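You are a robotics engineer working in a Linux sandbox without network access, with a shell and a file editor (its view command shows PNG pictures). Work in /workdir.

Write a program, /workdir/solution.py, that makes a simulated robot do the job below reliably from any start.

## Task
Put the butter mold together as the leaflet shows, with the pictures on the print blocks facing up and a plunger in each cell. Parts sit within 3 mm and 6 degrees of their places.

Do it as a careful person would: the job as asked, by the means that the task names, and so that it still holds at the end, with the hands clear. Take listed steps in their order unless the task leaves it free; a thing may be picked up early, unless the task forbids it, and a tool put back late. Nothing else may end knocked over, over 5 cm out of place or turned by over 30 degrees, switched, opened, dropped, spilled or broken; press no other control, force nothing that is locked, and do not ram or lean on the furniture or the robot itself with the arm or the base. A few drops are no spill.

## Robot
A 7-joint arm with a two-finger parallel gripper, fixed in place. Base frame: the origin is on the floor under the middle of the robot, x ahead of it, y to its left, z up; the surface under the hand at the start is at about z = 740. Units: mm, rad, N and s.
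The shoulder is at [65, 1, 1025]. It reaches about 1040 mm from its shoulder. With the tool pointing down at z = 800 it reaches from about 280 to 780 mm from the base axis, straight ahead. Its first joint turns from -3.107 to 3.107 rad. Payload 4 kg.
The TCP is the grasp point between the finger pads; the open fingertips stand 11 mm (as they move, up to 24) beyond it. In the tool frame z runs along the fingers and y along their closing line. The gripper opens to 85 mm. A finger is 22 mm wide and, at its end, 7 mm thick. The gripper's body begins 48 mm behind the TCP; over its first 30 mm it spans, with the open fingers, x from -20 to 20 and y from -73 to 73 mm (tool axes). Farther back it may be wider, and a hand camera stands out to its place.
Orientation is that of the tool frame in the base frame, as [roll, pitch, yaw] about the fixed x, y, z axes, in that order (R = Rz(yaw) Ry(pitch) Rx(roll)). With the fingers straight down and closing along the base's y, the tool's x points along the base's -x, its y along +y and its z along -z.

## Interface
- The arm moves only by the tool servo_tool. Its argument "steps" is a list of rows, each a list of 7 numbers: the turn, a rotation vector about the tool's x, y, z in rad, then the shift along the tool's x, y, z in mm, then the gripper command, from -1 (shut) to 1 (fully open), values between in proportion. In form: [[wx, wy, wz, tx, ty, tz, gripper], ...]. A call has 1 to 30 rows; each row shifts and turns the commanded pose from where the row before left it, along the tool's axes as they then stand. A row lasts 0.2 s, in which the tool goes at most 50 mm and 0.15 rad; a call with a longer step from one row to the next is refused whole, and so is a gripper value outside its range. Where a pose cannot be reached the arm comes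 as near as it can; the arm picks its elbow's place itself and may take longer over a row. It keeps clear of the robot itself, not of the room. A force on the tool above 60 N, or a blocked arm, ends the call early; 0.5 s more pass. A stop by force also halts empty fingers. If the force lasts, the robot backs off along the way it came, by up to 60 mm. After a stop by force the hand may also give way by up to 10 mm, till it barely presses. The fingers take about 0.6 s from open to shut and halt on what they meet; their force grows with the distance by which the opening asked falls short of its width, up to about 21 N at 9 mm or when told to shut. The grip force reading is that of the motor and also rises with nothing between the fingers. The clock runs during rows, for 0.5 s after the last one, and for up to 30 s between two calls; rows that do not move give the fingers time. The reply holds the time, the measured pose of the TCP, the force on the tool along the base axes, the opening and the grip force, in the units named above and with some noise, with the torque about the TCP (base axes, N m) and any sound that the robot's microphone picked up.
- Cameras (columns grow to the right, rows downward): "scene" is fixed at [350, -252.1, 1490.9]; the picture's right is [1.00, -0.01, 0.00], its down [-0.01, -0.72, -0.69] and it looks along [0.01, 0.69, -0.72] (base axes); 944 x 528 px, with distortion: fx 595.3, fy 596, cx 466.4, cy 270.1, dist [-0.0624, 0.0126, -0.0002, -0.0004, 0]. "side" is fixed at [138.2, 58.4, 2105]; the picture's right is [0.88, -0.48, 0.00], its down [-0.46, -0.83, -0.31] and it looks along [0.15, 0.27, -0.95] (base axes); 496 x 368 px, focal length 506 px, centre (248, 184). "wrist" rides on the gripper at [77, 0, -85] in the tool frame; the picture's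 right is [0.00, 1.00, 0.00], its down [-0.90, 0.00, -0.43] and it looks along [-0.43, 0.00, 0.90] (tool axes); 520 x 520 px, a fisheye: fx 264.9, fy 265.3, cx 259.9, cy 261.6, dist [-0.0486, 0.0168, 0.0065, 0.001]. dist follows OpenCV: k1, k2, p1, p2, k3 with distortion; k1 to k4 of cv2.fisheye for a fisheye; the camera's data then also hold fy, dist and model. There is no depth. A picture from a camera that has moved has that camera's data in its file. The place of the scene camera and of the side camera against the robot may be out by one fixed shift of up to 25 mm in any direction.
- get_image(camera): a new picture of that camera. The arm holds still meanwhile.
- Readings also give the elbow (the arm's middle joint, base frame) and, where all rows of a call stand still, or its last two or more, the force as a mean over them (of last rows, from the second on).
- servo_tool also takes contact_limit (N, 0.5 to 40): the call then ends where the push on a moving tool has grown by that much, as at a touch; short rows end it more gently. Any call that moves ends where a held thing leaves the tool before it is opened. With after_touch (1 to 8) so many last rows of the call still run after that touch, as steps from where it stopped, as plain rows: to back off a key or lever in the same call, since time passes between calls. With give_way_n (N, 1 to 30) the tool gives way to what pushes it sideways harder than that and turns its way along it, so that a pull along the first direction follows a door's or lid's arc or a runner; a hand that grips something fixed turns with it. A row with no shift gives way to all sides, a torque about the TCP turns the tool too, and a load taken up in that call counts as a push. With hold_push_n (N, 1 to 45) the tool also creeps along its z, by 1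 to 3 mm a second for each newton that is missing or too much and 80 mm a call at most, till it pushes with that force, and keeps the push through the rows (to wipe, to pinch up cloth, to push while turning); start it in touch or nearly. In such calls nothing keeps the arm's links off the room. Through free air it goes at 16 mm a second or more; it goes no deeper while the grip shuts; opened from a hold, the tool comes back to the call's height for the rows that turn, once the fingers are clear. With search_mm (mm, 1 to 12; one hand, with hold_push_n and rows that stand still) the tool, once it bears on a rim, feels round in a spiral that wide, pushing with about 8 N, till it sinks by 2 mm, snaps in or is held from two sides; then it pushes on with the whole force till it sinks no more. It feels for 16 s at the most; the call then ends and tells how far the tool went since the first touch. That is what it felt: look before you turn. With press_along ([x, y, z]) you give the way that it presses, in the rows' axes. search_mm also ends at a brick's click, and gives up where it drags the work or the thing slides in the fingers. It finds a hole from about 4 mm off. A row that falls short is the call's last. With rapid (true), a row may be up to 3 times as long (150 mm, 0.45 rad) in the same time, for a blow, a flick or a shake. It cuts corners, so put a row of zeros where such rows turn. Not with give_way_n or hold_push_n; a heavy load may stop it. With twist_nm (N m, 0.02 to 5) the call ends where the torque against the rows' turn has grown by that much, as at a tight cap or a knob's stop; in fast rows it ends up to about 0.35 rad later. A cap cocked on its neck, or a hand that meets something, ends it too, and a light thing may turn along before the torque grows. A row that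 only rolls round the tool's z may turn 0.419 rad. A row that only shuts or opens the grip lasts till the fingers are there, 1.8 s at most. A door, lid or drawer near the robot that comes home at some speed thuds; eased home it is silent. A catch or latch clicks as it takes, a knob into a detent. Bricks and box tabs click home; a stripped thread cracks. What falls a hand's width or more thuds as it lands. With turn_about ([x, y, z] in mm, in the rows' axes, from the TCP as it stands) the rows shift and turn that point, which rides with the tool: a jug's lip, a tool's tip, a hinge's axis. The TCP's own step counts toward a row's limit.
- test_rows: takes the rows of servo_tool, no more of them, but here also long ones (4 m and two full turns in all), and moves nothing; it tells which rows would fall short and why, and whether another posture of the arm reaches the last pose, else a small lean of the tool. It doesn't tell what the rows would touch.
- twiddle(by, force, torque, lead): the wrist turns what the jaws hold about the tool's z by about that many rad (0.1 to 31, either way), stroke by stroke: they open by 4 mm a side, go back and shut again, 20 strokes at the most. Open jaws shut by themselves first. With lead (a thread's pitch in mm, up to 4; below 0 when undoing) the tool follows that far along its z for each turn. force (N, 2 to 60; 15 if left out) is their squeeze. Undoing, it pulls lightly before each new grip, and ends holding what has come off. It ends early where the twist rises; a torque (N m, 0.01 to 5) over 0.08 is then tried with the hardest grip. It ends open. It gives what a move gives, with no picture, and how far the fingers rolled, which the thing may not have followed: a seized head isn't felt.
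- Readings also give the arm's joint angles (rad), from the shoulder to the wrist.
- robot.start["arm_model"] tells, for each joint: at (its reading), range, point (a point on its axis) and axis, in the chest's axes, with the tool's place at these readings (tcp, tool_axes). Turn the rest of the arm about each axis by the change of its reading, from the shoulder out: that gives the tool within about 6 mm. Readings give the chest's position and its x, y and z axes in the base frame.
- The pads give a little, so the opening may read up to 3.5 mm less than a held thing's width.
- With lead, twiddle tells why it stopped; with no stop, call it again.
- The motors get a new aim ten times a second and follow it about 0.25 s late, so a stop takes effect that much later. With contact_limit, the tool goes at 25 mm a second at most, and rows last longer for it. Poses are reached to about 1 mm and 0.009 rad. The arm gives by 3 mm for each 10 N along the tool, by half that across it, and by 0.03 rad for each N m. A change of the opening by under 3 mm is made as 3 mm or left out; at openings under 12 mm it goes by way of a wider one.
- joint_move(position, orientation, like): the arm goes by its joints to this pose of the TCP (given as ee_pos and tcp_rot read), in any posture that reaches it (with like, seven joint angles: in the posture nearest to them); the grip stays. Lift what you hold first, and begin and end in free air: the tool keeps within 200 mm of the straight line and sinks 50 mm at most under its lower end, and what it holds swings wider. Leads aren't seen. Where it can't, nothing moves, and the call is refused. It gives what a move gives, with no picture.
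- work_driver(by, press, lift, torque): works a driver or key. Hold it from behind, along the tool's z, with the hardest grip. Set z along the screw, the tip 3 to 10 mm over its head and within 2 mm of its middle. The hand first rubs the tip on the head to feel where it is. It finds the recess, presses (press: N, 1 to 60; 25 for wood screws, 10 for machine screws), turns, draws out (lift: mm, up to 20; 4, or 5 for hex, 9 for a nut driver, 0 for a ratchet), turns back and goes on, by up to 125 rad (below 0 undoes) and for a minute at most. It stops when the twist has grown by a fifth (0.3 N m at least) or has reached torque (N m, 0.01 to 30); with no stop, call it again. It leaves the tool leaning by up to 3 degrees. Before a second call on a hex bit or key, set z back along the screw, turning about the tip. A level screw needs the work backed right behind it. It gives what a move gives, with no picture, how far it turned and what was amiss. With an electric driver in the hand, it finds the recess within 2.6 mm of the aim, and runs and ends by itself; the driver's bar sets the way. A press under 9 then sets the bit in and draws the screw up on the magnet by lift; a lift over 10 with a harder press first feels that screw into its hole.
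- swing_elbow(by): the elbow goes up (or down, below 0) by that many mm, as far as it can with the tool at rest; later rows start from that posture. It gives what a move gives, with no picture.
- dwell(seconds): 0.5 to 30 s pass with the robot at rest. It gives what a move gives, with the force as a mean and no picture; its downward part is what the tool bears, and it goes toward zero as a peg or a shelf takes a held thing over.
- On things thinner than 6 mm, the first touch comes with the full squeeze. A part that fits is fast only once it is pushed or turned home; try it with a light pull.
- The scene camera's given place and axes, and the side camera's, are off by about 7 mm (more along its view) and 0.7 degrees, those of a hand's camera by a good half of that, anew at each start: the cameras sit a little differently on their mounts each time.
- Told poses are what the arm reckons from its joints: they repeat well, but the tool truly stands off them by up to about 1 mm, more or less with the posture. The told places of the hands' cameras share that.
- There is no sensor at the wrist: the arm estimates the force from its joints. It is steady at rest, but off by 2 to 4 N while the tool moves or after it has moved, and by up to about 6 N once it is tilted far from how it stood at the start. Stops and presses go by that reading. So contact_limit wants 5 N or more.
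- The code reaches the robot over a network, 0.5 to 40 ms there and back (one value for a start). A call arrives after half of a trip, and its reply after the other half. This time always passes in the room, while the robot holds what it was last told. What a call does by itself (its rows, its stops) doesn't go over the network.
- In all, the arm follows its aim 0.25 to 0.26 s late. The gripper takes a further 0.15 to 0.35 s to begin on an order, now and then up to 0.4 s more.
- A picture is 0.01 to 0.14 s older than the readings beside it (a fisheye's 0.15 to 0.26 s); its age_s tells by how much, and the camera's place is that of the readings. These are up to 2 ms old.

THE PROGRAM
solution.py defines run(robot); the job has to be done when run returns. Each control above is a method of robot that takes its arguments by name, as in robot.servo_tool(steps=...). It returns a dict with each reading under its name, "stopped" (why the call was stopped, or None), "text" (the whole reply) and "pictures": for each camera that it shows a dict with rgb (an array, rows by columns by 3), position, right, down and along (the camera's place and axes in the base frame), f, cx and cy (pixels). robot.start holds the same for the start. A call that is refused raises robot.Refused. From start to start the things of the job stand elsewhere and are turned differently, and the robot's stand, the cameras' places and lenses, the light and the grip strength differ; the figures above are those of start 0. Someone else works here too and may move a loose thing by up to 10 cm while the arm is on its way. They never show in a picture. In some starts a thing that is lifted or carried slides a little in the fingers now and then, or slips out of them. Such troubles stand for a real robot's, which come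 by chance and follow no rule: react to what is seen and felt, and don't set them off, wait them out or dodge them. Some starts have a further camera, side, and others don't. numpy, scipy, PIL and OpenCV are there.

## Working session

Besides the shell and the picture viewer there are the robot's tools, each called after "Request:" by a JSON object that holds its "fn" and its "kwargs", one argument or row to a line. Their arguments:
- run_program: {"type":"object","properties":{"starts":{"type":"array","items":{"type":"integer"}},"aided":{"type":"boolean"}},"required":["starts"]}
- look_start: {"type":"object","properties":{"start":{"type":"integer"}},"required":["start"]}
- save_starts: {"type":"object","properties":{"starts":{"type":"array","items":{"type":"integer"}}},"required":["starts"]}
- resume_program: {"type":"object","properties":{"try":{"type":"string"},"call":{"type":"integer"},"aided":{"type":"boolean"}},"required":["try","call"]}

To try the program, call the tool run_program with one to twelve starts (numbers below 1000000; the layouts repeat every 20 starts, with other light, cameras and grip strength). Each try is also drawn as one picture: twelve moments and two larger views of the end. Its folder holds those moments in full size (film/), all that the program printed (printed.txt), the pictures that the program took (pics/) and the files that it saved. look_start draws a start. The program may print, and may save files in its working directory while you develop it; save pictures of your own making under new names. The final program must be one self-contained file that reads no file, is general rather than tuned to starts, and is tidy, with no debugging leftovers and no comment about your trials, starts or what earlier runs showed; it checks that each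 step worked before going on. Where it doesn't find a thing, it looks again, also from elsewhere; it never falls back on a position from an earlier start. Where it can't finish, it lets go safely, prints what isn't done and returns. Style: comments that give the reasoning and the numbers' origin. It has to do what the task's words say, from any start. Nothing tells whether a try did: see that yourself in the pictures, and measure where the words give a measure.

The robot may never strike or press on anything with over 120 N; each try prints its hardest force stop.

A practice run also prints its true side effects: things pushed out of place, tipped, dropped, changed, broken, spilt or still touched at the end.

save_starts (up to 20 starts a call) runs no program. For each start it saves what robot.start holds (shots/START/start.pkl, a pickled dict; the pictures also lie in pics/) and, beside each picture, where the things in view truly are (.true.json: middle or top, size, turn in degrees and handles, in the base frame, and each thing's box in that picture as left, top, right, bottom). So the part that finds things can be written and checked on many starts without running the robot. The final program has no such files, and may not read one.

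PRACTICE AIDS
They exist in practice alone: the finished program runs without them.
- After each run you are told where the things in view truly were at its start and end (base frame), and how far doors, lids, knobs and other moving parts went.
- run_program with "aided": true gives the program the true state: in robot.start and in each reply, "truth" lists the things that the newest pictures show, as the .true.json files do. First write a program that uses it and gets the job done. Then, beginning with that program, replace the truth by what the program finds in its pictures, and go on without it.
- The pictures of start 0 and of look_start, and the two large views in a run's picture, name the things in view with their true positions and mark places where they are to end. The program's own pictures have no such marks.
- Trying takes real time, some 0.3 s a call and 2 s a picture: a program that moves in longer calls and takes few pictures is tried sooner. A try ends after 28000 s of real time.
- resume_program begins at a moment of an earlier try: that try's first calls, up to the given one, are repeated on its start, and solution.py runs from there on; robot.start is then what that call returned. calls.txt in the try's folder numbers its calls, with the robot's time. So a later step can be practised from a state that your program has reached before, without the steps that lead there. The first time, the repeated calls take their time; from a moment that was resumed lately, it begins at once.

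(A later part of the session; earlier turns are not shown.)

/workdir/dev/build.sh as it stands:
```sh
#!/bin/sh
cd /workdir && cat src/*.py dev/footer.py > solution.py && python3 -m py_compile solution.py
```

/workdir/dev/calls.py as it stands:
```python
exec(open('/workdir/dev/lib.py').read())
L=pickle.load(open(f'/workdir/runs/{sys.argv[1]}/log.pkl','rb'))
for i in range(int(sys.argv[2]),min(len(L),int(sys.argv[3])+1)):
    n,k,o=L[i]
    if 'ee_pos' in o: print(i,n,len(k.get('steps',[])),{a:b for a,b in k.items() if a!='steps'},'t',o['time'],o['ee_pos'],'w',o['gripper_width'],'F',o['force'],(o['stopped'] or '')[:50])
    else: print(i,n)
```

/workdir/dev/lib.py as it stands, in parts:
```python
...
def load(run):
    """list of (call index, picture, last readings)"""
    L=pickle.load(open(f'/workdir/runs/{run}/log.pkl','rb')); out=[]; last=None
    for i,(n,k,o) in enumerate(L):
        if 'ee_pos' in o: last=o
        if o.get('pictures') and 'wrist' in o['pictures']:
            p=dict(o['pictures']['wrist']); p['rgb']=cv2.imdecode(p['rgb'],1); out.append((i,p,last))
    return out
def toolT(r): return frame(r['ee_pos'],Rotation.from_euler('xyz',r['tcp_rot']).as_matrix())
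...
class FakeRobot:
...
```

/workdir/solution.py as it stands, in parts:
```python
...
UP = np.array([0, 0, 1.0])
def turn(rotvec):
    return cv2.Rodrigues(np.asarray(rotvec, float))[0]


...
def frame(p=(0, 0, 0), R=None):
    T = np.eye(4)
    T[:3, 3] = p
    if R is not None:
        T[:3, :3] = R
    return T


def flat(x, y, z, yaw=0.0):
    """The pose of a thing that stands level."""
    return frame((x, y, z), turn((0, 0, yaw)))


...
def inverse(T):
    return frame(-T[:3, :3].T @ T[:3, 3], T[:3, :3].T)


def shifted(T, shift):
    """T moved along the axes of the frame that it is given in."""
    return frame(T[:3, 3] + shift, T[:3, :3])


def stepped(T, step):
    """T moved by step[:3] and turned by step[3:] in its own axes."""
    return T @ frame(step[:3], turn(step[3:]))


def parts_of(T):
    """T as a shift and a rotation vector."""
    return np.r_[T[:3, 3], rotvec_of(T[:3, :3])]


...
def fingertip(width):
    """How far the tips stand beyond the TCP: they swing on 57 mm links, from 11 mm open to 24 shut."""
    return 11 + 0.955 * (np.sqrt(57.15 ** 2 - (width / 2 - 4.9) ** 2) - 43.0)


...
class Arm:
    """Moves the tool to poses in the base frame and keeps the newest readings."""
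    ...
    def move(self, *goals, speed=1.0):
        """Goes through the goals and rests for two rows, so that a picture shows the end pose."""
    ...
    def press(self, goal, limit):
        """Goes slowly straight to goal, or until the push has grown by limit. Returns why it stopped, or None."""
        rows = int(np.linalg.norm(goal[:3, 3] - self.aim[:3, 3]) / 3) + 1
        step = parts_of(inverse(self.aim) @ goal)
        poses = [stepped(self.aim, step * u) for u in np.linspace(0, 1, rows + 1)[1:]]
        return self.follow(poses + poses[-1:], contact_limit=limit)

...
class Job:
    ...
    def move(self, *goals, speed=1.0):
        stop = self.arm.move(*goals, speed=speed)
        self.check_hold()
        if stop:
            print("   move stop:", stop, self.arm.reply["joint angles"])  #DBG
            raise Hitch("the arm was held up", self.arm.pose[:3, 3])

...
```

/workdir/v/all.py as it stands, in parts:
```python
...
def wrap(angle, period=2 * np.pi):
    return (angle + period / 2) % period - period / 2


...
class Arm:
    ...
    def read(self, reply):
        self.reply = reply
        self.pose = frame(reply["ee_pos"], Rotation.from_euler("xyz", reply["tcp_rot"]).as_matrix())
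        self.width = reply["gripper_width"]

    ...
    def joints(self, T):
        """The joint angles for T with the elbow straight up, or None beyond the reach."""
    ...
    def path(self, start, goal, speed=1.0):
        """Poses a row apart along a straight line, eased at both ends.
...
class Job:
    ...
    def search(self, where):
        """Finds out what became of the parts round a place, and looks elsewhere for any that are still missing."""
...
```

```bash
cd /workdir && for s in 38 40 26; do echo == $s; awk '/^clamp/{p=1} /^plunger/{p=0} p' runs/016_start$s/dbg.txt | grep -v "check\|refit" | sed 's/stopped in row.*tool//' | cut -c1-130; done
```

```text
== 38
clamp to 1 lean 0.03 t 538.9 call 277 width 14 cost 0.0 end lean 0.0
   offset [-1.  -0.4  0.9 -0.7 -1.8  1. ] width 14.0 24.9 [0.4, 1.2, -0.8]
   in hand [ 0.2  0.  -0.2  0.2 -0.5 -4.1] 0.79 width 14.0
   base [-0.2  0.1 -0.   0.   0.   0.9] 0.78 [74. 95.]
   board [-0.1  0.  -0.  -0.  -0.  -0.1] 0.88 [119. 146.]
   board [ 0.1 -0.  -0.  -0.   0.  -0. ] 0.9 [165. 197.]
   after  [ 0.8 -0.8  6.7 -0.4 -2.3 -0.5]  [ 0.7  1.2 -1.1]
   after  [ 0.7 -0.8  6.1 -1.4 -0.3 -0.5]   [-0.2  0.2 -0.2]
   after  [ 0.6 -0.5  6.4 -0.4 -2.3 -0.5]   [ 1.2  1.5 -2.9]
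   after  [ 0.1 -0.7  6.3 -1.4 -2.3 -1.5]   [ 1.2  1.4 -0.5]
   after  [-0.2 -0.7  6.5 -1.4 -2.3  2.5]   [-0.3  0.8  0. ]
   after  [-0.  -0.7  6.3 -0.4 -0.3 -2.5]   [0.2 2.3 0.3]
   after  [ 0.3 -0.4  6.4  0.6 -2.3 -4.5]   [ 1.4  2.1 -0.6]
   in hand [ -0.   -0.1  -0.8  -0.6  97.1 -22.9] 0.71 width 14.0
   base [-0.1  0.  -0.   0.   0.   0.5] 0.86 [77. 90.]
   board [ 0.1  0.2  0.  -0.   0.  -0.7] 0.9 [122. 140.]
   board [ 0.  -0.  -0.   0.   0.  -0.1] 0.86 [166. 191.]
   after  [-0.1 -0.7  0.2 -2.7  1.8 -4.5]  [-1.2  1.6 -0.5]
clamp to 0 lean 0.05 t 600.7 call 319 width 14 cost 0.0 end lean 0.0
   offset [0.6 0.1 0.2 0.1 9.6 7.7] width 14.0 24.8 [-0.5, 2.0, -0.4]
   in hand [-0.1 -0.1  0.1 -0.4  0.1 -0.1] 0.77 width 14.0
   base [ 0.2 -0.2 -0.   0.  -0.  -1. ] 1.0 [127. 127.]
   board [ 0.   0.1 -0.  -0.  -0.  -1.4] 0.98 [234. 236.]
   board [-0.   0.1  0.  -0.  -0.   0. ] 1.0 [345. 347.]
   after  [ 0.1 -1.   5.7 -2.   0.7 -0.2]  [-0.3  0.3  1.7]
   after  [ 0.5 -0.5  6.5 -2.   0.7 -0.2]   [1.8 2.2 1.6]
   after  [ 1.1 -0.3  5.7 -2.   0.7 -0.2]   [ 0.8  0.6 -1.5]
   after  [ 0.2 -0.8  6.1 -2.   0.8 -6.2]   [-1.   0.3  0. ]
   after  [ 0.4  0.1  5.8 -2.  -0.3  0.8]   [ 1.4  1.3 -1.6]
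   after  [ 0.2 -0.7  6.1 -4.  -1.2 -5.2]   [-0.4  0.5 -1. ]
   after  [ 0.2 -0.9  5.8 -7.   1.8 -5.2]   [-0.9  3.4 -0.3]
   in hand [-0.2 -0.1  0.2 -0.5  0.3  1.1] 0.74 width 14.0
   base [-0.2 -0.1 -0.   0.  -0.  -0.5] 1.0 [126. 126.]
   board [ 0.1  0.2  0.  -0.   0.   0.9] 0.98 [233. 235.]
   board [ 0.1  0.1 -0.  -0.  -0.  -0.3] 0.99 [343. 346.]
   after  [ 0.5 -0.1  5.9 -0.4  0.1  2.4]  [0.8 2.2 0.4]
   after  [ 0.7 -0.6  6.  -0.4  0.1  2.4]   [0.  1.8 1. ]
   after  [ 0.5 -0.3  0.1  0.6  0.1  2.4]   [1.3 0.6 0.7]
   base [ 0.2  0.2 -0.   0.  -0.   0.6] 0.99 [296. 300.]
   board [ 0.1  0.   0.  -0.   0.   2.6] 1.0 [782. 788.]
   board [ 0.1 -0.1  0.   0.   0.   0.2] 0.99 [1294. 1305.]
== 40
clamp to 1 lean 0.0 t 503.2 call 269 width 14 cost 0.0 end lean 0.0
   offset [-0.4  0.5 -0.2  0.6  0.  -4.2] width 14.0 28.9 [0.4, 0.7, -0.4]
   in hand [-0.1  0.  -0.   0.2  0.6 -4.8] 0.78 width 14.0
   base [ 0.2  0.1 -0.   0.   0.   0.8] 0.65 [62. 96.]
   board [-0.1  0.1 -0.  -0.  -0.   0.4] 0.88 [106. 146.]
   board [-0.   0.   0.  -0.   0.  -0.1] 0.92 [153. 197.]
   after  [ 0.1 -0.5  0.4 -1.8 -0.7 -4.2]  [-1.2  0.1  6.4]
clamp to 0 lean 0.0 t 536.5 call 287 width 14 cost 0.0 end lean 0.0
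   offset [-0.1  0.5  0.6  3.6  0.  -4.9] width 14.0 29.0 [0.5, -0.1, 0.1]
   in hand [-0.1  0.1 -0.1  0.3  0.4 -2.4] 0.79 width 14.0
   base [ 0.4 -0.1 -0.  -0.  -0.   0.5] 0.96 [93. 97.]
   board [-0.1 -0.1 -0.   0.  -0.   0.4] 0.88 [139. 149.]
   board [ 0.1  0.  -0.  -0.   0.   0.2] 0.88 [184. 200.]
   after  [-0.4  0.   6.4  1.9  2.4 -4.6]  [ 0.   0.7 -0.9]
   after  [-0.1 -0.5  5.4  1.9  2.4 -4.6]   [-0.2  0.4  0.6]
   after  [-0.1 -0.4  5.6  1.9  2.4 -4.6]   [ 0.8 -0.6 -0.6]
   after  [-0.7 -0.2  5.3  1.9  2.4 -2.6]   [ 0.4 -0.3 -1.7]
   after  [-0.4 -0.6  5.5 -1.3  3.4  1.4]   [ 0.6 -0.3  0.2]
   after  [-0.  -0.2  5.  -0.3  7.4 -1.6]   [0.4 0.3 0.6]
   after  [-0.4 -0.4  5.6  2.  -1.6 -1.6]   [ 0.  -0.1  1. ]
   in hand [  0.5   0.    0.2  -0.3 119.1  -6.4] 0.8 width 14.0
   base [ 0.3 -0.   0.   0.   0.   0. ] 0.97 [88. 91.]
   board [-0.   0.1 -0.  -0.  -0.  -0.2] 0.86 [132. 142.]
   board [-0.1  0.3 -0.  -0.   0.   1. ] 0.9 [178. 193.]
   after  [ 0.5 -0.7  0.7 -0.3  2.5  0.3]  [-0.8  0.8  0.5]
   base [-0.5 -0.   0.   0.   0.  -0.1] 0.94 [309. 329.]
   board [-0.1 -0.  -0.  -0.  -0.   0.4] 0.88 [804. 889.]
   board [ 0.1 -0.  -0.   0.   0.   1.6] 0.95 [1288. 1398.]
== 26
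clamp to 1 lean 0.45 t 483.8 call 262 width 14 cost 0.0 end lean 0.45
   offset [-0.4 -0.5  0.5  4.1  4.  -3.8] width 13.9 32.8 [1.1, -0.2, 2.1]
   in hand [-0.2 -0.1 -3.5 -0.4  1.3  1. ] 0.69 width 13.9
   base [-0.1 -0.  -0.   0.   0.   0.3] 1.0 [39. 39.]
   board [ 0.1 -0.1  0.   0.   0.  -0.3] 0.28 [46. 46.]
   board [-0.  0. -0. -0. -0. -0.] 0.24 [52. 54.]
   after  [ 1.1 -0.6  1.3 -3.6 -5.7  2.2]  [-0.6 -1.   5.1]
clamp to None lean 0.3 t 515.8 call 278 width 14 cost 0.0 end lean 0.3
   offset [ 0.4  0.1  0.5 -1.5  2.   3. ] width 13.9 32.8 [0.6, 0.0, 0.7]
   in hand [ -0.1   0.   -0.   -0.    0.5 -17.8] 0.77 width 13.9
   after  [-0.9 -0.4  0.6  1.6  2.5 -1.4]   [1.8 0.4 0.3]
   base [-0.1 -0.3 -0.   0.   0.   2.4] 0.75 [ 762. 1020.]
   board [-0.2 -0.1  0.   0.   0.  -0.3] 0.93 [1583. 1901.]
   board [-0.1  0.1 -0.  -0.   0.   0.9] 0.96 [2156. 2501.]
   missing [0, 0, 0, 0, 0] call 309
clamp to 0 lean 0.0 t 568.0 call 309 width 14 cost 0.0 end lean 0.0
   offset [ 0.4  0.1  0.2 -3.6 -2.   2.9] width 13.9 33.2 [1.1, 1.6, 1.1]
   in hand [ 0.2  0.2 -1.7  1.3 -0.9 -2.1] 0.7 width 13.9
   base [-0.1  0.1 -0.  -0.  -0.  -1.7] 0.99 [119. 120.]
   board [-0.  -0.1  0.   0.  -0.  -0.9] 1.0 [220. 221.]
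   board [-0.   0.1 -0.  -0.  -0.  -0.9] 0.99 [322. 324.]
   after  [ 0.9 -0.3  5.1 -0.3 -4.9  3.2]  [-0.1  0.3  0.4]
   after  [ 0.9 -0.4  5.1 -0.3 -4.9  3.2]   [-0.1  0.6  0.8]
   after  [ 0.8 -0.4  5.1 -0.3 -4.9  3.2]   [ 1.1  1.3 -1.3]
   after  [ 0.3 -0.5  5.1 -2.3 -0.9  1.2]   [ 0.9 -0.1 -0.7]
   after  [-0.1 -0.4  5.3 -2.3 -0.9  2.2]   [0.6 0.6 0.1]
   after  [ 0.1 -0.4  5.2 -2.3 -0.9 -3.8]   [1.2 1.6 0.6]
   after  [ 0.7 -0.1 -0.9 -2.3 -2.9 -3.8]  [0.4 0.  3.8]
   base [ 0.1  0.1 -0.   0.   0.  -0.3] 0.98 [321. 329.]
   board [ 0.1  0.2 -0.  -0.  -0.   0.3] 0.87 [747. 821.]
   board [-0.  -0.  -0.  -0.   0.   0.8] 0.95 [1231. 1329.]
```

```bash
cd /workdir && python3 dev/calls.py 016_start38 288 296; python3 dev/calls.py 016_start38 331 336;  python3 dev/calls.py 016_start40 299 304; python3 dev/calls.py 016_start26 321 326; sed -n 292,295p runs/016_start38/calls.txt | cut -c1-150; cat shots/0/pics/*wrist.true.json | head -c 700
```

```text
288 get_image
289 servo_tool 3 {} t 563.4 [415.7, 455.7, 883.7] w 14.0 F [0.7, 0.1, -1.2] 
290 get_image
291 servo_tool 3 {} t 565.3 [415.7, 455.3, 876.4] w 14.0 F [1.1, 0.4, -0.9] 
292 servo_tool 13 {'contact_limit': 8} t 568.1 [415.5, 455.8, 852.7] w 14.0 F [0.7, 1.2, -1.1] stopped in row 11: the force on the tool changed b
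293 servo_tool 3 {} t 569.2 [415.6, 455.5, 856.4] w 14.0 F [0.8, -0.2, -2.9] 
294 servo_tool 3 {} t 570.3 [415.4, 455.4, 854.4] w 14.0 F [-0.2, 1.1, 0.0] 
295 servo_tool 6 {'contact_limit': 8} t 572.0 [415.4, 456.5, 852.1] w 14.0 F [-0.2, 0.2, -0.2] stopped in row 5: the force on the tool changed by
296 servo_tool 3 {} t 573.1 [415.1, 455.4, 856.0] w 14.0 F [-0.9, 1.1, -2.3] 
331 servo_tool 3 {} t 620.7 [434.4, 193.0, 877.2] w 14.0 F [0.1, 2.3, 0.0] 
332 servo_tool 13 {'contact_limit': 8} t 623.6 [435.4, 193.1, 852.1] w 14.0 F [-0.3, 0.3, 1.7] stopped in row 12: the force on the tool changed b
333 servo_tool 3 {} t 624.8 [434.3, 193.1, 856.3] w 14.0 F [1.4, 2.1, -0.9] 
334 servo_tool 3 {} t 625.9 [434.6, 194.0, 854.9] w 14.0 F [0.5, 2.4, -1.0] 
335 servo_tool 6 {'contact_limit': 8} t 627.1 [434.8, 194.2, 852.9] w 14.0 F [1.8, 2.2, 1.6] stopped in row 3: the force on the tool changed by
336 servo_tool 3 {} t 628.2 [434.4, 194.1, 856.7] w 14.0 F [1.3, 1.4, -0.4] 
299 servo_tool 3 {} t 556.6 [150.1, 450.4, 884.1] w 14.0 F [0.4, 1.5, 1.0] 
300 get_image
301 servo_tool 3 {} t 558.7 [150.2, 450.6, 877.3] w 14.0 F [0.9, 0.7, 0.9] 
302 servo_tool 13 {'contact_limit': 8} t 561.5 [150.4, 450.6, 853.0] w 14.0 F [0.0, 0.7, -0.9] stopped in row 12: the force on the tool changed b
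303 servo_tool 3 {} t 562.6 [150.3, 450.2, 857.2] w 14.0 F [-0.8, 1.1, -1.3] 
304 servo_tool 3 {} t 563.8 [149.4, 450.4, 855.7] w 14.0 F [-0.4, 1.1, -0.9] 
321 servo_tool 3 {} t 591.6 [414.6, 215.3, 878.5] w 13.9 F [0.5, 0.4, 0.6] 
322 servo_tool 13 {'contact_limit': 8} t 594.5 [414.5, 215.4, 852.5] w 13.9 F [-0.1, 0.3, 0.4] stopped in row 12: the force on the tool changed b
323 servo_tool 3 {} t 595.6 [415.0, 215.3, 856.4] w 13.9 F [-0.2, 1.7, -1.0] 
324 servo_tool 3 {} t 596.7 [414.6, 215.8, 855.5] w 13.9 F [-0.1, 1.1, -0.8] 
325 servo_tool 6 {'contact_limit': 8} t 598.1 [414.9, 216.0, 852.5] w 13.9 F [-0.1, 0.6, 0.8] stopped in row 4: the force on the tool changed by
326 servo_tool 3 {} t 599.2 [414.6, 215.8, 856.5] w 13.9 F [1.3, -0.1, -0.2] 
292 568.1 s servo_tool
293 569.2 s servo_tool
294 570.3 s servo_tool
295 572.0 s servo_tool
{"time_s": 0.0, "things": [{"name": "marble mold base", "centre": [281.0, 454.0, 752.0], "size": [316.0, 116.0, 24.0], "yaw": 1.0, "tilt": 0, "foot_top_z": [740.0, 764.0], "box": [184, 285, 269, 416]}, {"name": "print block", "centre": [360.0, 209.0, 754.0], "size": [42.0, 42.0, 20.0], "yaw": -42.0, "tilt": 0, "foot_top_z": [744.0, 764.0]}, {"name": "print block", "centre": [408.0, 261.0, 754.0], "size": [42.0, 42.0, 20.0], "yaw": -42.0, "tilt": 0, "foot_top_z": [744.0, 764.0], "box": [140, 387, 168, 409]}, {"name": "print block", "centre": [455.0, 312.0, 754.0], "size": [42.0, 42.0, 20.0], "yaw": -42.0, "tilt": 0, "foot_top_z": [744.0, 764.0], "box": [165, 400, 193, 421]}, {"name": "print b
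```

```bash
cd /workdir && cat > dev/exp_rub.py <<'E'
import numpy as np
from scipy.spatial.transform import Rotation
def run(robot):
    np.set_printoptions(precision=1,suppress=True)
    r=robot.start; p=np.array(r['ee_pos']); R=Rotation.from_euler('xyz',r['tcp_rot']).as_matrix()
    yaw=np.radians(-85.6 if abs(p[0]-425)<20 and (p[1]>400 or p[1]<200) else 1.3 if p[0]<200 else 62.7)
    X=np.array([np.cos(yaw),np.sin(yaw),0]); Y=np.cross((0,0,1),X)
    print('closing line along x:',round(float(R[:,1]@X),2))
    down=[float(v) for v in -R[2]]; last=np.zeros(3)
    for seq in ([0,0,0.5,1,1.5,2,2],[1.5,1,0.5,0,-0.5,-1,-1.5,-2,-2],[-1.5,-1,-0.5,0,0,0]):
        rows=[]
        for x in seq:
            d=R.T@(x*X-last); last=x*X; rows.append([0,0,0,*map(float,d),-1])
        o=robot.servo_tool(steps=rows,hold_push_n=5,press_along=down); q=np.array(o['ee_pos'])-p
        print(np.array([q@X,q@Y,q[2]]),o['force'],o['ft_torque'],(o['stopped'] or '')[:40])
        if q[2]<-4: break
E
cp dev/exp_rub.py solution.py
```

```text
(no output)
```

Request:
{"fn": "resume_program", "kwargs": {
  "try": "016_start38",
  "call": 292
}}

```text
start 38: the program ran to its end; ended at 574 s after 3 calls; force stops 0; side effects: mold clamp1 is still touched; picture: runs/017_start38/film.png
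truly, at the start (base frame, mm): marble mold base middle [425.0, 324.0, 752.0], turned -86.0 degrees; print block middle [504.0, 71.0, 754.0], turned -48.0 degrees; print block middle [556.0, 118.0, 754.0], turned -48.0 degrees; print block middle [608.0, 164.0, 754.0], turned -48.0 degrees; print block middle [762.0, 334.0, 750.0], turned 18.0 degrees; grooved side board middle [123.0, 581.0, 775.0], turned 42.0 degrees; grooved side board middle [163.0, 537.0, 775.0], turned 42.0 degrees; mold divider middle [136.0, 403.0, 777.0], turned 42.0 degrees; mold divider middle [176.0, 440.0, 777.0], turned 42.0 degrees; mold divider middle [217.0, 477.0, 777.0], turned 42.0 degrees; mold divider middle [258.0, 514.0, 777.0], turned 42.0 degrees; mold divider middle [298.0, 552.0, 777.0], turned 42.0 degrees; mold clamp middle [633.0, -53.0, 769.0], turned 43.0 degrees; mold clamp middle [727.0, 28.0, 769.0], turned -161.0 degrees; butter plunger middle [555.0, 13.0, 780.0], turned -48.0 degrees; butter plunger middle [608.0, 59.0, 780.0], turned -48.0 degrees
truly, at the end (base frame, mm): marble mold base middle [425.0, 324.0, 752.0], turned -86.0 degrees; print block middle [418.0, 405.0, 769.0], turned 4.0 degrees; print block middle [423.0, 351.0, 769.0], turned 4.0 degrees; print block middle [427.0, 297.0, 769.0], turned 4.0 degrees; print block middle [430.0, 243.0, 769.0], turned 94.0 degrees; grooved side board middle [397.0, 321.0, 785.0], turned -86.0 degrees; grooved side board middle [453.0, 326.0, 785.0], turned 94.0 degrees; mold divider middle [433.0, 215.0, 797.0], turned -86.0 degrees; mold divider middle [425.0, 324.0, 797.0], turned 94.0 degrees; mold divider middle [429.0, 270.0, 797.0], turned 94.0 degrees; mold divider middle [421.0, 377.0, 797.0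], turned 94.0 degrees; mold divider middle [417.0, 431.0, 797.0], turned 94.0 degrees; mold clamp middle [416.0, 454.0, 820.0], turned 93.0 degrees; mold clamp middle [727.0, 28.0, 769.0], turned -161.0 degrees; butter plunger middle [555.0, 13.0, 780.0], turned -48.0 degrees; butter plunger middle [608.0, 59.0, 780.0], turned -48.0 degrees
closing line along x: 0.0
[ 0.2 -0.  -0.2] [-1.1, 2.9, 3.9] [-0.23, 0.16, 0.02] 
[-1.4  0.3 -0.6] [-0.8, 0.0, 4.9] [-0.39, 0.2, -0.02] 
[-1.3  0.2 -0.6] [-0.3, 1.3, 4.2] [-0.32, 0.21, -0.01]
```

Request:
{"fn": "resume_program", "kwargs": {
  "try": "016_start38",
  "call": 332
}}

```text
start 38: the program ran to its end; ended at 630 s after 3 calls; force stops 0; side effects: mold clamp2 is still touched; picture: runs/018_start38/film.png
truly, at the start (base frame, mm): marble mold base middle [425.0, 324.0, 752.0], turned -86.0 degrees; print block middle [504.0, 71.0, 754.0], turned -48.0 degrees; print block middle [556.0, 118.0, 754.0], turned -48.0 degrees; print block middle [608.0, 164.0, 754.0], turned -48.0 degrees; print block middle [762.0, 334.0, 750.0], turned 18.0 degrees; grooved side board middle [123.0, 581.0, 775.0], turned 42.0 degrees; grooved side board middle [163.0, 537.0, 775.0], turned 42.0 degrees; mold divider middle [136.0, 403.0, 777.0], turned 42.0 degrees; mold divider middle [176.0, 440.0, 777.0], turned 42.0 degrees; mold divider middle [217.0, 477.0, 777.0], turned 42.0 degrees; mold divider middle [258.0, 514.0, 777.0], turned 42.0 degrees; mold divider middle [298.0, 552.0, 777.0], turned 42.0 degrees; mold clamp middle [633.0, -53.0, 769.0], turned 43.0 degrees; mold clamp middle [727.0, 28.0, 769.0], turned -161.0 degrees; butter plunger middle [555.0, 13.0, 780.0], turned -48.0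 degrees; butter plunger middle [608.0, 59.0, 780.0], turned -48.0 degrees
truly, at the end (base frame, mm): marble mold base middle [425.0, 324.0, 752.0], turned -86.0 degrees; print block middle [418.0, 405.0, 769.0], turned 4.0 degrees; print block middle [423.0, 351.0, 769.0], turned 4.0 degrees; print block middle [427.0, 297.0, 769.0], turned 4.0 degrees; print block middle [430.0, 243.0, 769.0], turned 94.0 degrees; grooved side board middle [397.0, 321.0, 785.0], turned -86.0 degrees; grooved side board middle [453.0, 326.0, 785.0], turned 94.0 degrees; mold divider middle [433.0, 216.0, 797.0], turned -85.0 degrees; mold divider middle [425.0, 324.0, 797.0], turned 95.0 degrees; mold divider middle [429.0, 270.0, 797.0], turned 95.0 degrees; mold divider middle [421.0, 377.0, 797.0], turned 95.0 degrees; mold divider middle [417.0, 431.0, 797.0], turned 95.0 degrees; mold clamp middle [415.0, 454.0, 815.0], turned 95.0 degrees; mold clamp middle [435.0, 194.0, 820.0], turned -86.0 degrees; butter plunger middle [555.0, 13.0, 780.0], turned -48.0 degrees; butter plunger middle [608.0, 59.0, 780.0], turned -48.0 degrees
closing line along x: 0.01
[ 0.5 -0.  -0.2] [1.6, 3.8, 4.7] [-0.26, 0.4, -0.03] 
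[-1.  -0.2 -0.3] [0.6, -1.9, 5.8] [-0.35, 0.16, -0.06] 
[-0.9 -0.3 -0.3] [0.8, 0.4, 5.5] [-0.27, 0.18, -0.1]
```

Request:
{"fn": "resume_program", "kwargs": {
  "try": "016_start40",
  "call": 302
}}

```text
start 40: the program ran to its end; ended at 568 s after 3 calls; force stops 0; side effects: mold clamp1 is still touched; picture: runs/019_start40/film.png
truly, at the start (base frame, mm): marble mold base middle [281.0, 454.0, 752.0], turned 1.0 degrees; print block middle [360.0, 209.0, 754.0], turned -42.0 degrees; print block middle [408.0, 261.0, 754.0], turned -42.0 degrees; print block middle [455.0, 312.0, 754.0], turned -42.0 degrees; print block middle [674.0, 396.0, 750.0], turned 118.0 degrees; grooved side board middle [-9.0, 739.0, 775.0], turned 45.0 degrees; grooved side board middle [33.0, 697.0, 775.0], turned 45.0 degrees; mold divider middle [13.0, 562.0, 777.0], turned 45.0 degrees; mold divider middle [52.0, 601.0, 777.0], turned 45.0 degrees; mold divider middle [90.0, 640.0, 777.0], turned 45.0 degrees; mold divider middle [129.0, 680.0, 777.0], turned 45.0 degrees; mold divider middle [168.0, 719.0, 777.0], turned 45.0 degrees; mold clamp middle [655.0, 303.0, 767.0], turned -134.0 degrees; mold clamp middle [568.0, 228.0, 771.0], turned 164.0 degrees; butter plunger middle [418.0, 156.0, 780.0], turned -42.0 degrees; butter plunger middle [471.0, 235.0, 780.0], turned -155.0 degrees
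truly, at the end (base frame, mm): marble mold base middle [281.0, 454.0, 752.0], turned 1.0 degrees; print block middle [362.0, 456.0, 769.0], turned 1.0 degrees; print block middle [200.0, 452.0, 769.0], turned 1.0 degrees; print block middle [255.0, 454.0, 769.0], turned 1.0 degrees; print block middle [309.0, 454.0, 769.0], turned 91.0 degrees; grooved side board middle [280.0, 482.0, 785.0], turned -179.0 degrees; grooved side board middle [281.0, 426.0, 785.0], turned 1.0 degrees; mold divider middle [389.0, 457.0, 797.0], turned 1.0 degrees; mold divider middle [227.0, 453.0, 797.0], turned 1.0 degrees; mold divider middle [335.0, 455.0, 797.0], turned 1.0 degrees; mold divider middle [281.0, 454.0, 797.0], turned 1.0 degrees; mold divider middle [173.0, 452.0, 797.0], turned 1.0 degrees; mold clamp middle [152.0, 451.0, 820.0], turned 1.0 degrees; mold clamp middle [412.0, 458.0, 815.0], turned -179.0 degrees; butter plunger middle [418.0, 156.0, 780.0], turned -42.0 degrees; butter plunger middle [471.0, 235.0, 780.0], turned -155.0 degrees
closing line along x: -0.0
[-0.  -0.1 -1. ] [-3.1, 0.6, 5.3] [-0.05, 0.2, -0.24] 
[-0.5 -0.1 -1.2] [1.6, 1.3, 4.6] [-0.11, -0.04, -0.25] 
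[-0.4 -0.1 -1.2] [-0.3, 0.8, 4.9] [-0.25, 0.13, -0.13]
```

Request:
{"fn": "resume_program", "kwargs": {
  "try": "016_start26",
  "call": 322
}}

```text
start 26: the program ran to its end; ended at 600 s after 3 calls; force stops 0; side effects: mold clamp2 is still touched; picture: runs/020_start26/film.png
truly, at the start (base frame, mm): marble mold base middle [471.0, 332.0, 752.0], turned 63.0 degrees; print block middle [582.0, 65.0, 754.0], turned -48.0 degrees; print block middle [633.0, 112.0, 754.0], turned -48.0 degrees; print block middle [685.0, 159.0, 754.0], turned -48.0 degrees; print block middle [748.0, 202.0, 754.0], turned 67.0 degrees; grooved side board middle [200.0, 564.0, 775.0], turned 58.0 degrees; grooved side board middle [251.0, 531.0, 775.0], turned 58.0 degrees; mold divider middle [259.0, 396.0, 777.0], turned 58.0 degrees; mold divider middle [289.0, 442.0, 777.0], turned 58.0 degrees; mold divider middle [318.0, 488.0, 777.0], turned 58.0 degrees; mold divider middle [348.0, 535.0, 777.0], turned 58.0 degrees; mold divider middle [377.0, 581.0, 777.0], turned 58.0 degrees; mold clamp middle [885.0, 114.0, 767.0], turned 31.0 degrees; mold clamp middle [833.0, 82.0, 771.0], turned 79.0 degrees; butter plunger middle [634.0, 7.0, 780.0], turned -48.0 degrees; butter plunger middle [712.0, 20.0, 780.0], turned 140.0 degrees
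truly, at the end (base frame, mm): marble mold base middle [471.0, 332.0, 752.0], turned 63.0 degrees; print block middle [484.0, 356.0, 769.0], turned -27.0 degrees; print block middle [460.0, 308.0, 769.0], turned -27.0 degrees; print block middle [435.0, 260.0, 769.0], turned -27.0 degrees; print block middle [508.0, 405.0, 769.0], turned 153.0 degrees; grooved side board middle [447.0, 345.0, 785.0], turned -117.0 degrees; grooved side board middle [496.0, 319.0, 785.0], turned 63.0 degrees; mold divider middle [423.0, 236.0, 797.0], turned 62.0 degrees; mold divider middle [448.0, 284.0, 797.0], turned 63.0 degrees; mold divider middle [472.0, 332.0, 797.0], turned 63.0 degrees; mold divider middle [496.0, 381.0, 797.0], turned 62.0 degrees; mold divider middle [520.0, 429.0, 797.0], turned 62.0 degrees; mold clamp middle [530.0, 449.0, 815.0], turned 63.0 degrees; mold clamp middle [414.0, 217.0, 821.0], turned 63.0 degrees; butter plunger middle [634.0, 7.0, 780.0], turned -48.0 degrees; butter plunger middle [712.0, 20.0, 780.0], turned 140.0 degrees
closing line along x: -0.01
[ 0.8 -0.5  0.2] [-1.5, -1.3, 5.0] [-0.26, 0.07, 0.14] 
[ 0.5 -0.4  0.1] [-0.2, 1.6, 5.8] [-0.06, 0.01, 0.15] 
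[ 0.5 -0.5  0.2] [-0.5, -0.3, 4.5] [-0.23, 0.05, 0.15]
```

```bash
cd /workdir && cat > dev/clampstat.py <<'E'
exec(open('/workdir/dev/lib.py').read())
import re
rows=[]
for d in sorted(glob.glob('/workdir/runs/0*')):
    if len(sys.argv)>1 and os.path.basename(d)<sys.argv[1]: continue
    if not os.path.exists(d+'/dbg.txt') or not os.path.exists(d+'/log.pkl'): continue
    txt=open(d+'/dbg.txt').read()
    m=re.search(r'^base \[.*?\] (\S+)',txt,re.M)
    if not m or 'clamp to' not in txt: continue
    yaw=np.radians(float(m[1])); L=pickle.load(open(d+'/log.pkl','rb'))
    blocks=re.split(r'\n(?=\w+ to )',txt)
    for b in blocks:
        m=re.match(r'clamp to (\d).*call (\d+)',b)
        if not m: continue
        aft=[[float(x) for x in re.findall(r'-?\d+\.\d*',l)[:6]] for l in b.split('\n') if l.startswith('   after')]
        if not aft: continue
        i=int(m[2])+8
        while not(L[i][0]=='servo_tool' and 'contact_limit' in L[i][1] and L[i][2]['gripper_width']<20): i+=1
        T=toolT(L[i][2]); h=wrap(np.arctan2(T[1,0],T[0,0])-yaw+(np.pi if m[1]=='0' else 0))
        rows.append((round(abs(np.degrees(h))),os.path.basename(d),m[1],round(float(np.arccos(min(1,-T[2,2]))),2),' '.join('%.0f'%a[2] for a in aft),aft[0][0],aft[0][1],aft[0][5]))
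for r in sorted(rows): print(*r)
E
python3 dev/clampstat.py
```

```text
0 010_start2 1 0.0 6 5 27 0 0.3 -0.7 -1.4
0 011_start10 1 0.0 6 7 6 6 1 0.2 -0.1 5.0
0 011_start3 1 0.3 1 -0.7 -0.1 3.9
0 011_start6 1 0.48 6 7 7 6 6 6 6 6 7 0.4 -0.0 -4.7
0 011_start9 0 0.01 0 0.2 -0.5 5.2
0 011_start9 1 0.01 0 0.2 -0.1 1.3
0 014_start18 1 0.01 6 0 0.2 -0.6 -1.8
0 016_start26 1 0.46 1 1.1 -0.6 2.2
0 016_start38 1 0.0 7 6 6 6 6 6 6 0 0.8 -0.8 -0.5
0 016_start40 0 0.0 6 5 6 5 6 5 6 1 -0.4 0.0 -4.6
0 016_start40 1 0.0 0 0.1 -0.5 -4.2
1 011_start1 1 0.01 1 0.6 -0.2 -2.6
1 011_start8 1 0.0 0 -0.6 0.2 -0.8
1 014_start13 1 0.0 5 5 6 6 0 0.3 -0.7 -6.2
1 014_start6 1 0.45 0 0.4 -0.4 1.7
112 015_start29 1 0.01 -4 0.2 0.0 -2.8
179 010_start2 0 0.01 5 7 7 1 0.0 -1.2 0.6
179 011_start1 0 0.0 0 -0.3 -0.3 -1.7
179 011_start10 0 0.0 0 -0.4 -0.5 1.4
179 011_start4 0 0.01 6 1 0.3 0.0 -2.3
179 014_start5 1 0.0 1 0.2 0.4 -1.3
179 016_start26 0 0.0 5 5 5 5 5 5 -1 0.9 -0.3 3.2
179 016_start38 0 0.01 6 6 6 6 6 6 6 6 6 0 0.1 -1.0 -0.2
180 011_start3 0 0.0 0 -0.0 -0.2 4.6
180 011_start4 1 0.15 6 4 4 10 6 5 4 5 4 -1.2 0.1 2.4
180 011_start8 0 0.0 0 -0.4 0.3 -0.5
180 014_start13 0 0.01 1 -0.0 -0.9 -3.5
180 014_start18 0 0.01 1 0.1 -0.3 0.2
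180 014_start5 0 0.0 0 0.1 -0.7 3.4
180 014_start6 0 0.0 6 7 6 0 0.5 -0.2 0.6
```

```bash
cd /workdir && cat > dev/exp_tilt.py <<'E'

import pickle
def run(robot):
    np.set_printoptions(precision=1,suppress=True)
    s0=pickle.load(open('/workdir/shots/0/start.pkl','rb'))
    class R:
        start={**s0,**robot.start}; servo_tool=staticmethod(robot.servo_tool); Refused=robot.Refused
    arm=Arm(R); arm.grip=-1.0; p=arm.pose[:3,3]
    yaw=np.radians(-85.6 if abs(p[0]-425)<20 and (p[1]>400 or p[1]<200) else 1.3 if p[0]<200 else 62.7)
    bar=flat(*(p-(fingertip(14)+13)*UP),yaw); hand=inverse(bar)@arm.pose   # bar: underside's middle, at rim level
    def go(*Ts,speed=1): return arm.move(*[T@hand for T in Ts],speed=speed)
    def plain(ref):
        go(shifted(ref,4*UP)); arm.press(shifted(ref,-9*UP)@hand,6); return (arm.pose@inverse(hand)-bar)[2,3]
    def tilted(ref,s,th=0.25):
        edge=frame((7*s,0,0))
        def P(x,z,a): return ref@frame((s*x,0,z))@edge@frame(R=turn((0,s*a,0)))@inverse(edge)
        go(P(-2,5,th)); go(P(-2,-1.7,th),speed=0.5); go(P(1.5,-1.7,th),speed=0.5)
        go(P(1.5,-3,0),speed=0.5); f=arm.reply['force']
        arm.press(P(0.5,-9,0)@hand,6); return (arm.pose@inverse(hand)-bar)[2,3]
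    def out(): go(shifted(arm.aim@inverse(hand),11*UP))
    z=tilted(bar,1); print('first',round(z,1),parts_of(inverse(bar)@arm.pose@inverse(hand))[:3]); out()
    for s in (1,-1):
      for dy in (0,0.02,-0.02):
        res=[]
        for dx in (0,1,-1):
            res.append(tilted(stepped(bar,(dx,0,0,0,0,dy)),s)); out()
        print('tilted',s,dy,np.array(res))
    res=[]
    for dx in (0,0.4,-0.4,0.8,-0.8):
        res.append(plain(stepped(bar,(dx,0,0,0,0,0)))); out()
    print('plain',np.array(res))
E
cat src/00* src/10* src/20* src/30* dev/exp_tilt.py > solution.py
```

```text
(no output)
```

Request:
{"fn": "resume_program", "kwargs": {
  "try": "016_start38",
  "call": 332
}}

```text
start 38: the program ran to its end; ended at 799 s after 129 calls; force stops 0; side effects: mold clamp2 is still touched; picture: runs/021_start38/film.png
truly, at the start (base frame, mm): marble mold base middle [425.0, 324.0, 752.0], turned -86.0 degrees; print block middle [504.0, 71.0, 754.0], turned -48.0 degrees; print block middle [556.0, 118.0, 754.0], turned -48.0 degrees; print block middle [608.0, 164.0, 754.0], turned -48.0 degrees; print block middle [762.0, 334.0, 750.0], turned 18.0 degrees; grooved side board middle [123.0, 581.0, 775.0], turned 42.0 degrees; grooved side board middle [163.0, 537.0, 775.0], turned 42.0 degrees; mold divider middle [136.0, 403.0, 777.0], turned 42.0 degrees; mold divider middle [176.0, 440.0, 777.0], turned 42.0 degrees; mold divider middle [217.0, 477.0, 777.0], turned 42.0 degrees; mold divider middle [258.0, 514.0, 777.0], turned 42.0 degrees; mold divider middle [298.0, 552.0, 777.0], turned 42.0 degrees; mold clamp middle [633.0, -53.0, 769.0], turned 43.0 degrees; mold clamp middle [727.0, 28.0, 769.0], turned -161.0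 degrees; butter plunger middle [555.0, 13.0, 780.0], turned -48.0 degrees; butter plunger middle [608.0, 59.0, 780.0], turned -48.0 degrees
truly, at the end (base frame, mm): marble mold base middle [425.0, 324.0, 752.0], turned -86.0 degrees; print block middle [418.0, 405.0, 769.0], turned 4.0 degrees; print block middle [423.0, 351.0, 769.0], turned 4.0 degrees; print block middle [427.0, 297.0, 769.0], turned 4.0 degrees; print block middle [431.0, 243.0, 769.0], turned 94.0 degrees; grooved side board middle [397.0, 322.0, 785.0], turned -86.0 degrees; grooved side board middle [453.0, 326.0, 785.0], turned 94.0 degrees; mold divider middle [433.0, 216.0, 797.0], turned -86.0 degrees; mold divider middle [425.0, 324.0, 797.0], turned 94.0 degrees; mold divider middle [429.0, 270.0, 797.0], turned 94.0 degrees; mold divider middle [421.0, 378.0, 797.0], turned 94.0 degrees; mold divider middle [417.0, 432.0, 797.0], turned 94.0 degrees; mold clamp middle [415.0, 455.0, 815.0], turned 94.0 degrees; mold clamp middle [436.0, 193.0, 831.0], turned -84.0 degrees; butter plunger middle [555.0, 13.0, 780.0], turned -48.0 degrees; butter plunger middle [608.0, 59.0, 780.0], turned -48.0 degrees
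first -5.3 [ 1.2 -0.3 -5.3]
tilted 1 0 [-5.2 -5.   0.3]
tilted 1 0.02 [-4.8 -4.9 -5.1]
tilted 1 -0.02 [-5.2 -5.3 -0.1]
tilted -1 0 [-5.2 -5.4 -5.2]
tilted -1 0.02 [-5.1 -5.3 -5.1]
tilted -1 -0.02 [-5.3 -5.3 -5.3]
plain [0.1 0.4 0.2 0.5 0.1]
```

Request:
{"fn": "resume_program", "kwargs": {
  "try": "016_start26",
  "call": 322
}}

```text
start 26: the program ran to its end; ended at 768 s after 129 calls; force stops 0; side effects: mold clamp2 is still touched; picture: runs/022_start26/film.png
truly, at the start (base frame, mm): marble mold base middle [471.0, 332.0, 752.0], turned 63.0 degrees; print block middle [582.0, 65.0, 754.0], turned -48.0 degrees; print block middle [633.0, 112.0, 754.0], turned -48.0 degrees; print block middle [685.0, 159.0, 754.0], turned -48.0 degrees; print block middle [748.0, 202.0, 754.0], turned 67.0 degrees; grooved side board middle [200.0, 564.0, 775.0], turned 58.0 degrees; grooved side board middle [251.0, 531.0, 775.0], turned 58.0 degrees; mold divider middle [259.0, 396.0, 777.0], turned 58.0 degrees; mold divider middle [289.0, 442.0, 777.0], turned 58.0 degrees; mold divider middle [318.0, 488.0, 777.0], turned 58.0 degrees; mold divider middle [348.0, 535.0, 777.0], turned 58.0 degrees; mold divider middle [377.0, 581.0, 777.0], turned 58.0 degrees; mold clamp middle [885.0, 114.0, 767.0], turned 31.0 degrees; mold clamp middle [833.0, 82.0, 771.0], turned 79.0 degrees; butter plunger middle [634.0, 7.0, 780.0], turned -48.0 degrees; butter plunger middle [712.0, 20.0, 780.0], turned 140.0 degrees
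truly, at the end (base frame, mm): marble mold base middle [471.0, 332.0, 752.0], turned 63.0 degrees; print block middle [484.0, 356.0, 769.0], turned -27.0 degrees; print block middle [460.0, 309.0, 769.0], turned -27.0 degrees; print block middle [435.0, 260.0, 769.0], turned -27.0 degrees; print block middle [508.0, 405.0, 769.0], turned 153.0 degrees; grooved side board middle [446.0, 345.0, 785.0], turned -117.0 degrees; grooved side board middle [496.0, 319.0, 785.0], turned 63.0 degrees; mold divider middle [423.0, 236.0, 797.0], turned 63.0 degrees; mold divider middle [447.0, 284.0, 797.0], turned 63.0 degrees; mold divider middle [471.0, 332.0, 797.0], turned 63.0 degrees; mold divider middle [496.0, 380.0, 797.0], turned 63.0 degrees; mold divider middle [520.0, 429.0, 797.0], turned 63.0 degrees; mold clamp middle [530.0, 449.0, 815.0], turned 63.0 degrees; mold clamp middle [414.0, 216.0, 832.0], turned 65.0 degrees; butter plunger middle [634.0, 7.0, 780.0], turned -48.0 degrees; butter plunger middle [712.0, 20.0, 780.0], turned 140.0 degrees
first -5.9 [-0.1 -0.6 -5.9]
tilted 1 0 [-5.7 -5.5 -5.6]
tilted 1 0.02 [-5.4 -5.7 -5.7]
tilted 1 -0.02 [-5.6 -5.3 -5.6]
tilted -1 0 [-5.8 -5.6 -5.7]
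tilted -1 0.02 [-5.5 -0.4 -5.7]
tilted -1 -0.02 [-0.9 -0.1 -5.5]
plain [0.2 0.1 0.2 0.  0.2]
```

```bash
cd /workdir && sh dev/build.sh && cat > dev/drift.py <<'E'
exec(open('/workdir/dev/lib.py').read())
arm=Arm(FakeRobot(0)); print(arm.hand,arm.upper,arm.fore,arm.shoulder)
rows=[]
for d in sorted(glob.glob('/workdir/runs/01[1-6]*')):
    if not os.path.exists(d+'/log.pkl'): continue
    L=pickle.load(open(d+'/log.pkl','rb')); last=None; arm=Arm(type('r',(),{'start':L[0][2]}))
    for i,(n,k,o) in enumerate(L):
        if 'ee_pos' not in o: continue
        if n=='servo_tool' and len(k['steps'])>5:
            T=toolT(last); rr=[];q2=[]
            for s in k['steps']:
                T=T@frame(s[3:6],turn(s[:3])); w=T[:3,3]-arm.hand*T[:3,2]-arm.shoulder; rr.append(np.hypot(*w[:2])); q=arm.joints(T); q2.append(q[1] if q is not None else 9)
            rows.append((min(rr),min(q2),last['joint angles'][2],o['joint angles'][2],o['joint angles'][1],o['elbow'][2],d[-11:],i))
        last=o
rows=[r for r in rows if not (r[6].endswith('6_start25') and r[7]>108)]
a=np.array([r[:6] for r in rows])
for lo,hi in ((0,100),(100,150),(150,200),(200,250),(250,300),(300,350),(350,400),(400,500),(500,900)):
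    m=(a[:,0]>=lo)&(a[:,0]<hi)
    if m.any(): print(lo,hi,m.sum(),'q3 change',np.quantile(np.abs(a[m,3]-a[m,2]),[.5,.9,1]),'max q3',np.abs(a[m,3]).max(),'min elbow',a[m,5].min())
for r in sorted(rows,key=lambda r:-abs(r[3]))[:14]: print(np.array(r[:6]),r[6:])
for r in sorted(rows)[:8]: print('low',np.array(r[:6]),r[6:])
E
python3 dev/drift.py
```

```text
309.50006462034867 420.7735020174155 314.4156643680464 [  60.    -0.1 1024.7]
0 100 4 q3 change [0.15 0.33 0.4 ] max q3 0.253 min elbow 1365.0
100 150 4 q3 change [0.18 0.34 0.37] max q3 0.613 min elbow 1356.9
150 200 3 q3 change [0.13 0.68 0.81] max q3 1.117 min elbow 1288.2
200 250 174 q3 change [0.11 0.3  0.4 ] max q3 1.045 min elbow 1262.1
250 300 87 q3 change [0.19 0.5  0.62] max q3 0.735 min elbow 1256.0
300 350 111 q3 change [0.51 1.31 1.46] max q3 1.389 min elbow 1230.2
350 400 194 q3 change [0.21 0.56 1.42] max q3 1.18 min elbow 1212.1
400 500 1121 q3 change [0.22 0.52 2.04] max q3 1.407 min elbow 1065.8
500 900 1142 q3 change [0.03 0.38 0.96] max q3 1.3 min elbow 1028.0
[ 471.92    0.9    -1.36   -1.41    1.49 1065.8 ] ('016_start25', 105)
[ 465.41    0.57   -1.3    -1.4     1.48 1067.8 ] ('016_start25', 98)
[ 345.09    0.37    0.15    1.39    0.94 1269.1 ] ('/014_start5', 1054)
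[ 344.85    0.37    0.16    1.38    0.94 1269.  ] ('/014_start5', 930)
[ 345.34    0.37    0.16    1.38    0.93 1270.  ] ('/014_start5', 1788)
[ 346.14    0.37    0.15    1.38    0.93 1270.1 ] ('/014_start5', 463)
[ 346.7     0.37    0.16    1.38    0.93 1270.9 ] ('/014_start5', 1422)
[ 346.98    0.37    0.15    1.38    0.93 1271.  ] ('/014_start5', 707)
[ 345.15    0.37    0.15    1.38    0.93 1273.  ] ('/014_start5', 585)
[ 347.02    0.38    0.15    1.38    0.93 1271.9 ] ('/014_start5', 1176)
[ 345.51    0.37    0.16    1.38    0.93 1272.  ] ('/014_start5', 1544)
[ 346.47    0.37    0.15    1.38    0.93 1273.  ] ('/014_start5', 1666)
[ 345.12    0.37    0.14    1.37    0.93 1272.2 ] ('/014_start5', 1300)
[ 346.12    0.38    0.14    1.37    0.93 1272.9 ] ('/014_start5', 1911)
low [  65.48   -0.62   -0.22   -0.06   -0.63 1365.2 ] ('015_start20', 111)
low [  67.73   -0.61   -0.06   -0.05    0.48 1399.  ] ('015_start20', 113)
low [  68.15   -0.61   -0.51   -0.11   -0.63 1365.  ] ('015_start28', 222)
low [  70.54   -0.6    -0.11   -0.25    0.5  1395.2 ] ('015_start28', 224)
low [ 128.46   -0.39   -0.04   -0.02   -0.39 1414.  ] ('015_start29', 115)
low [ 130.88   -0.38    0.48    0.24   -0.41 1411.9 ] ('015_start29', 234)
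low [ 131.64   -0.38   -0.02    0.09    0.59 1373.1 ] ('015_start29', 117)
low [ 134.08   -0.37    0.24    0.61    0.65 1356.9 ] ('015_start29', 236)
```

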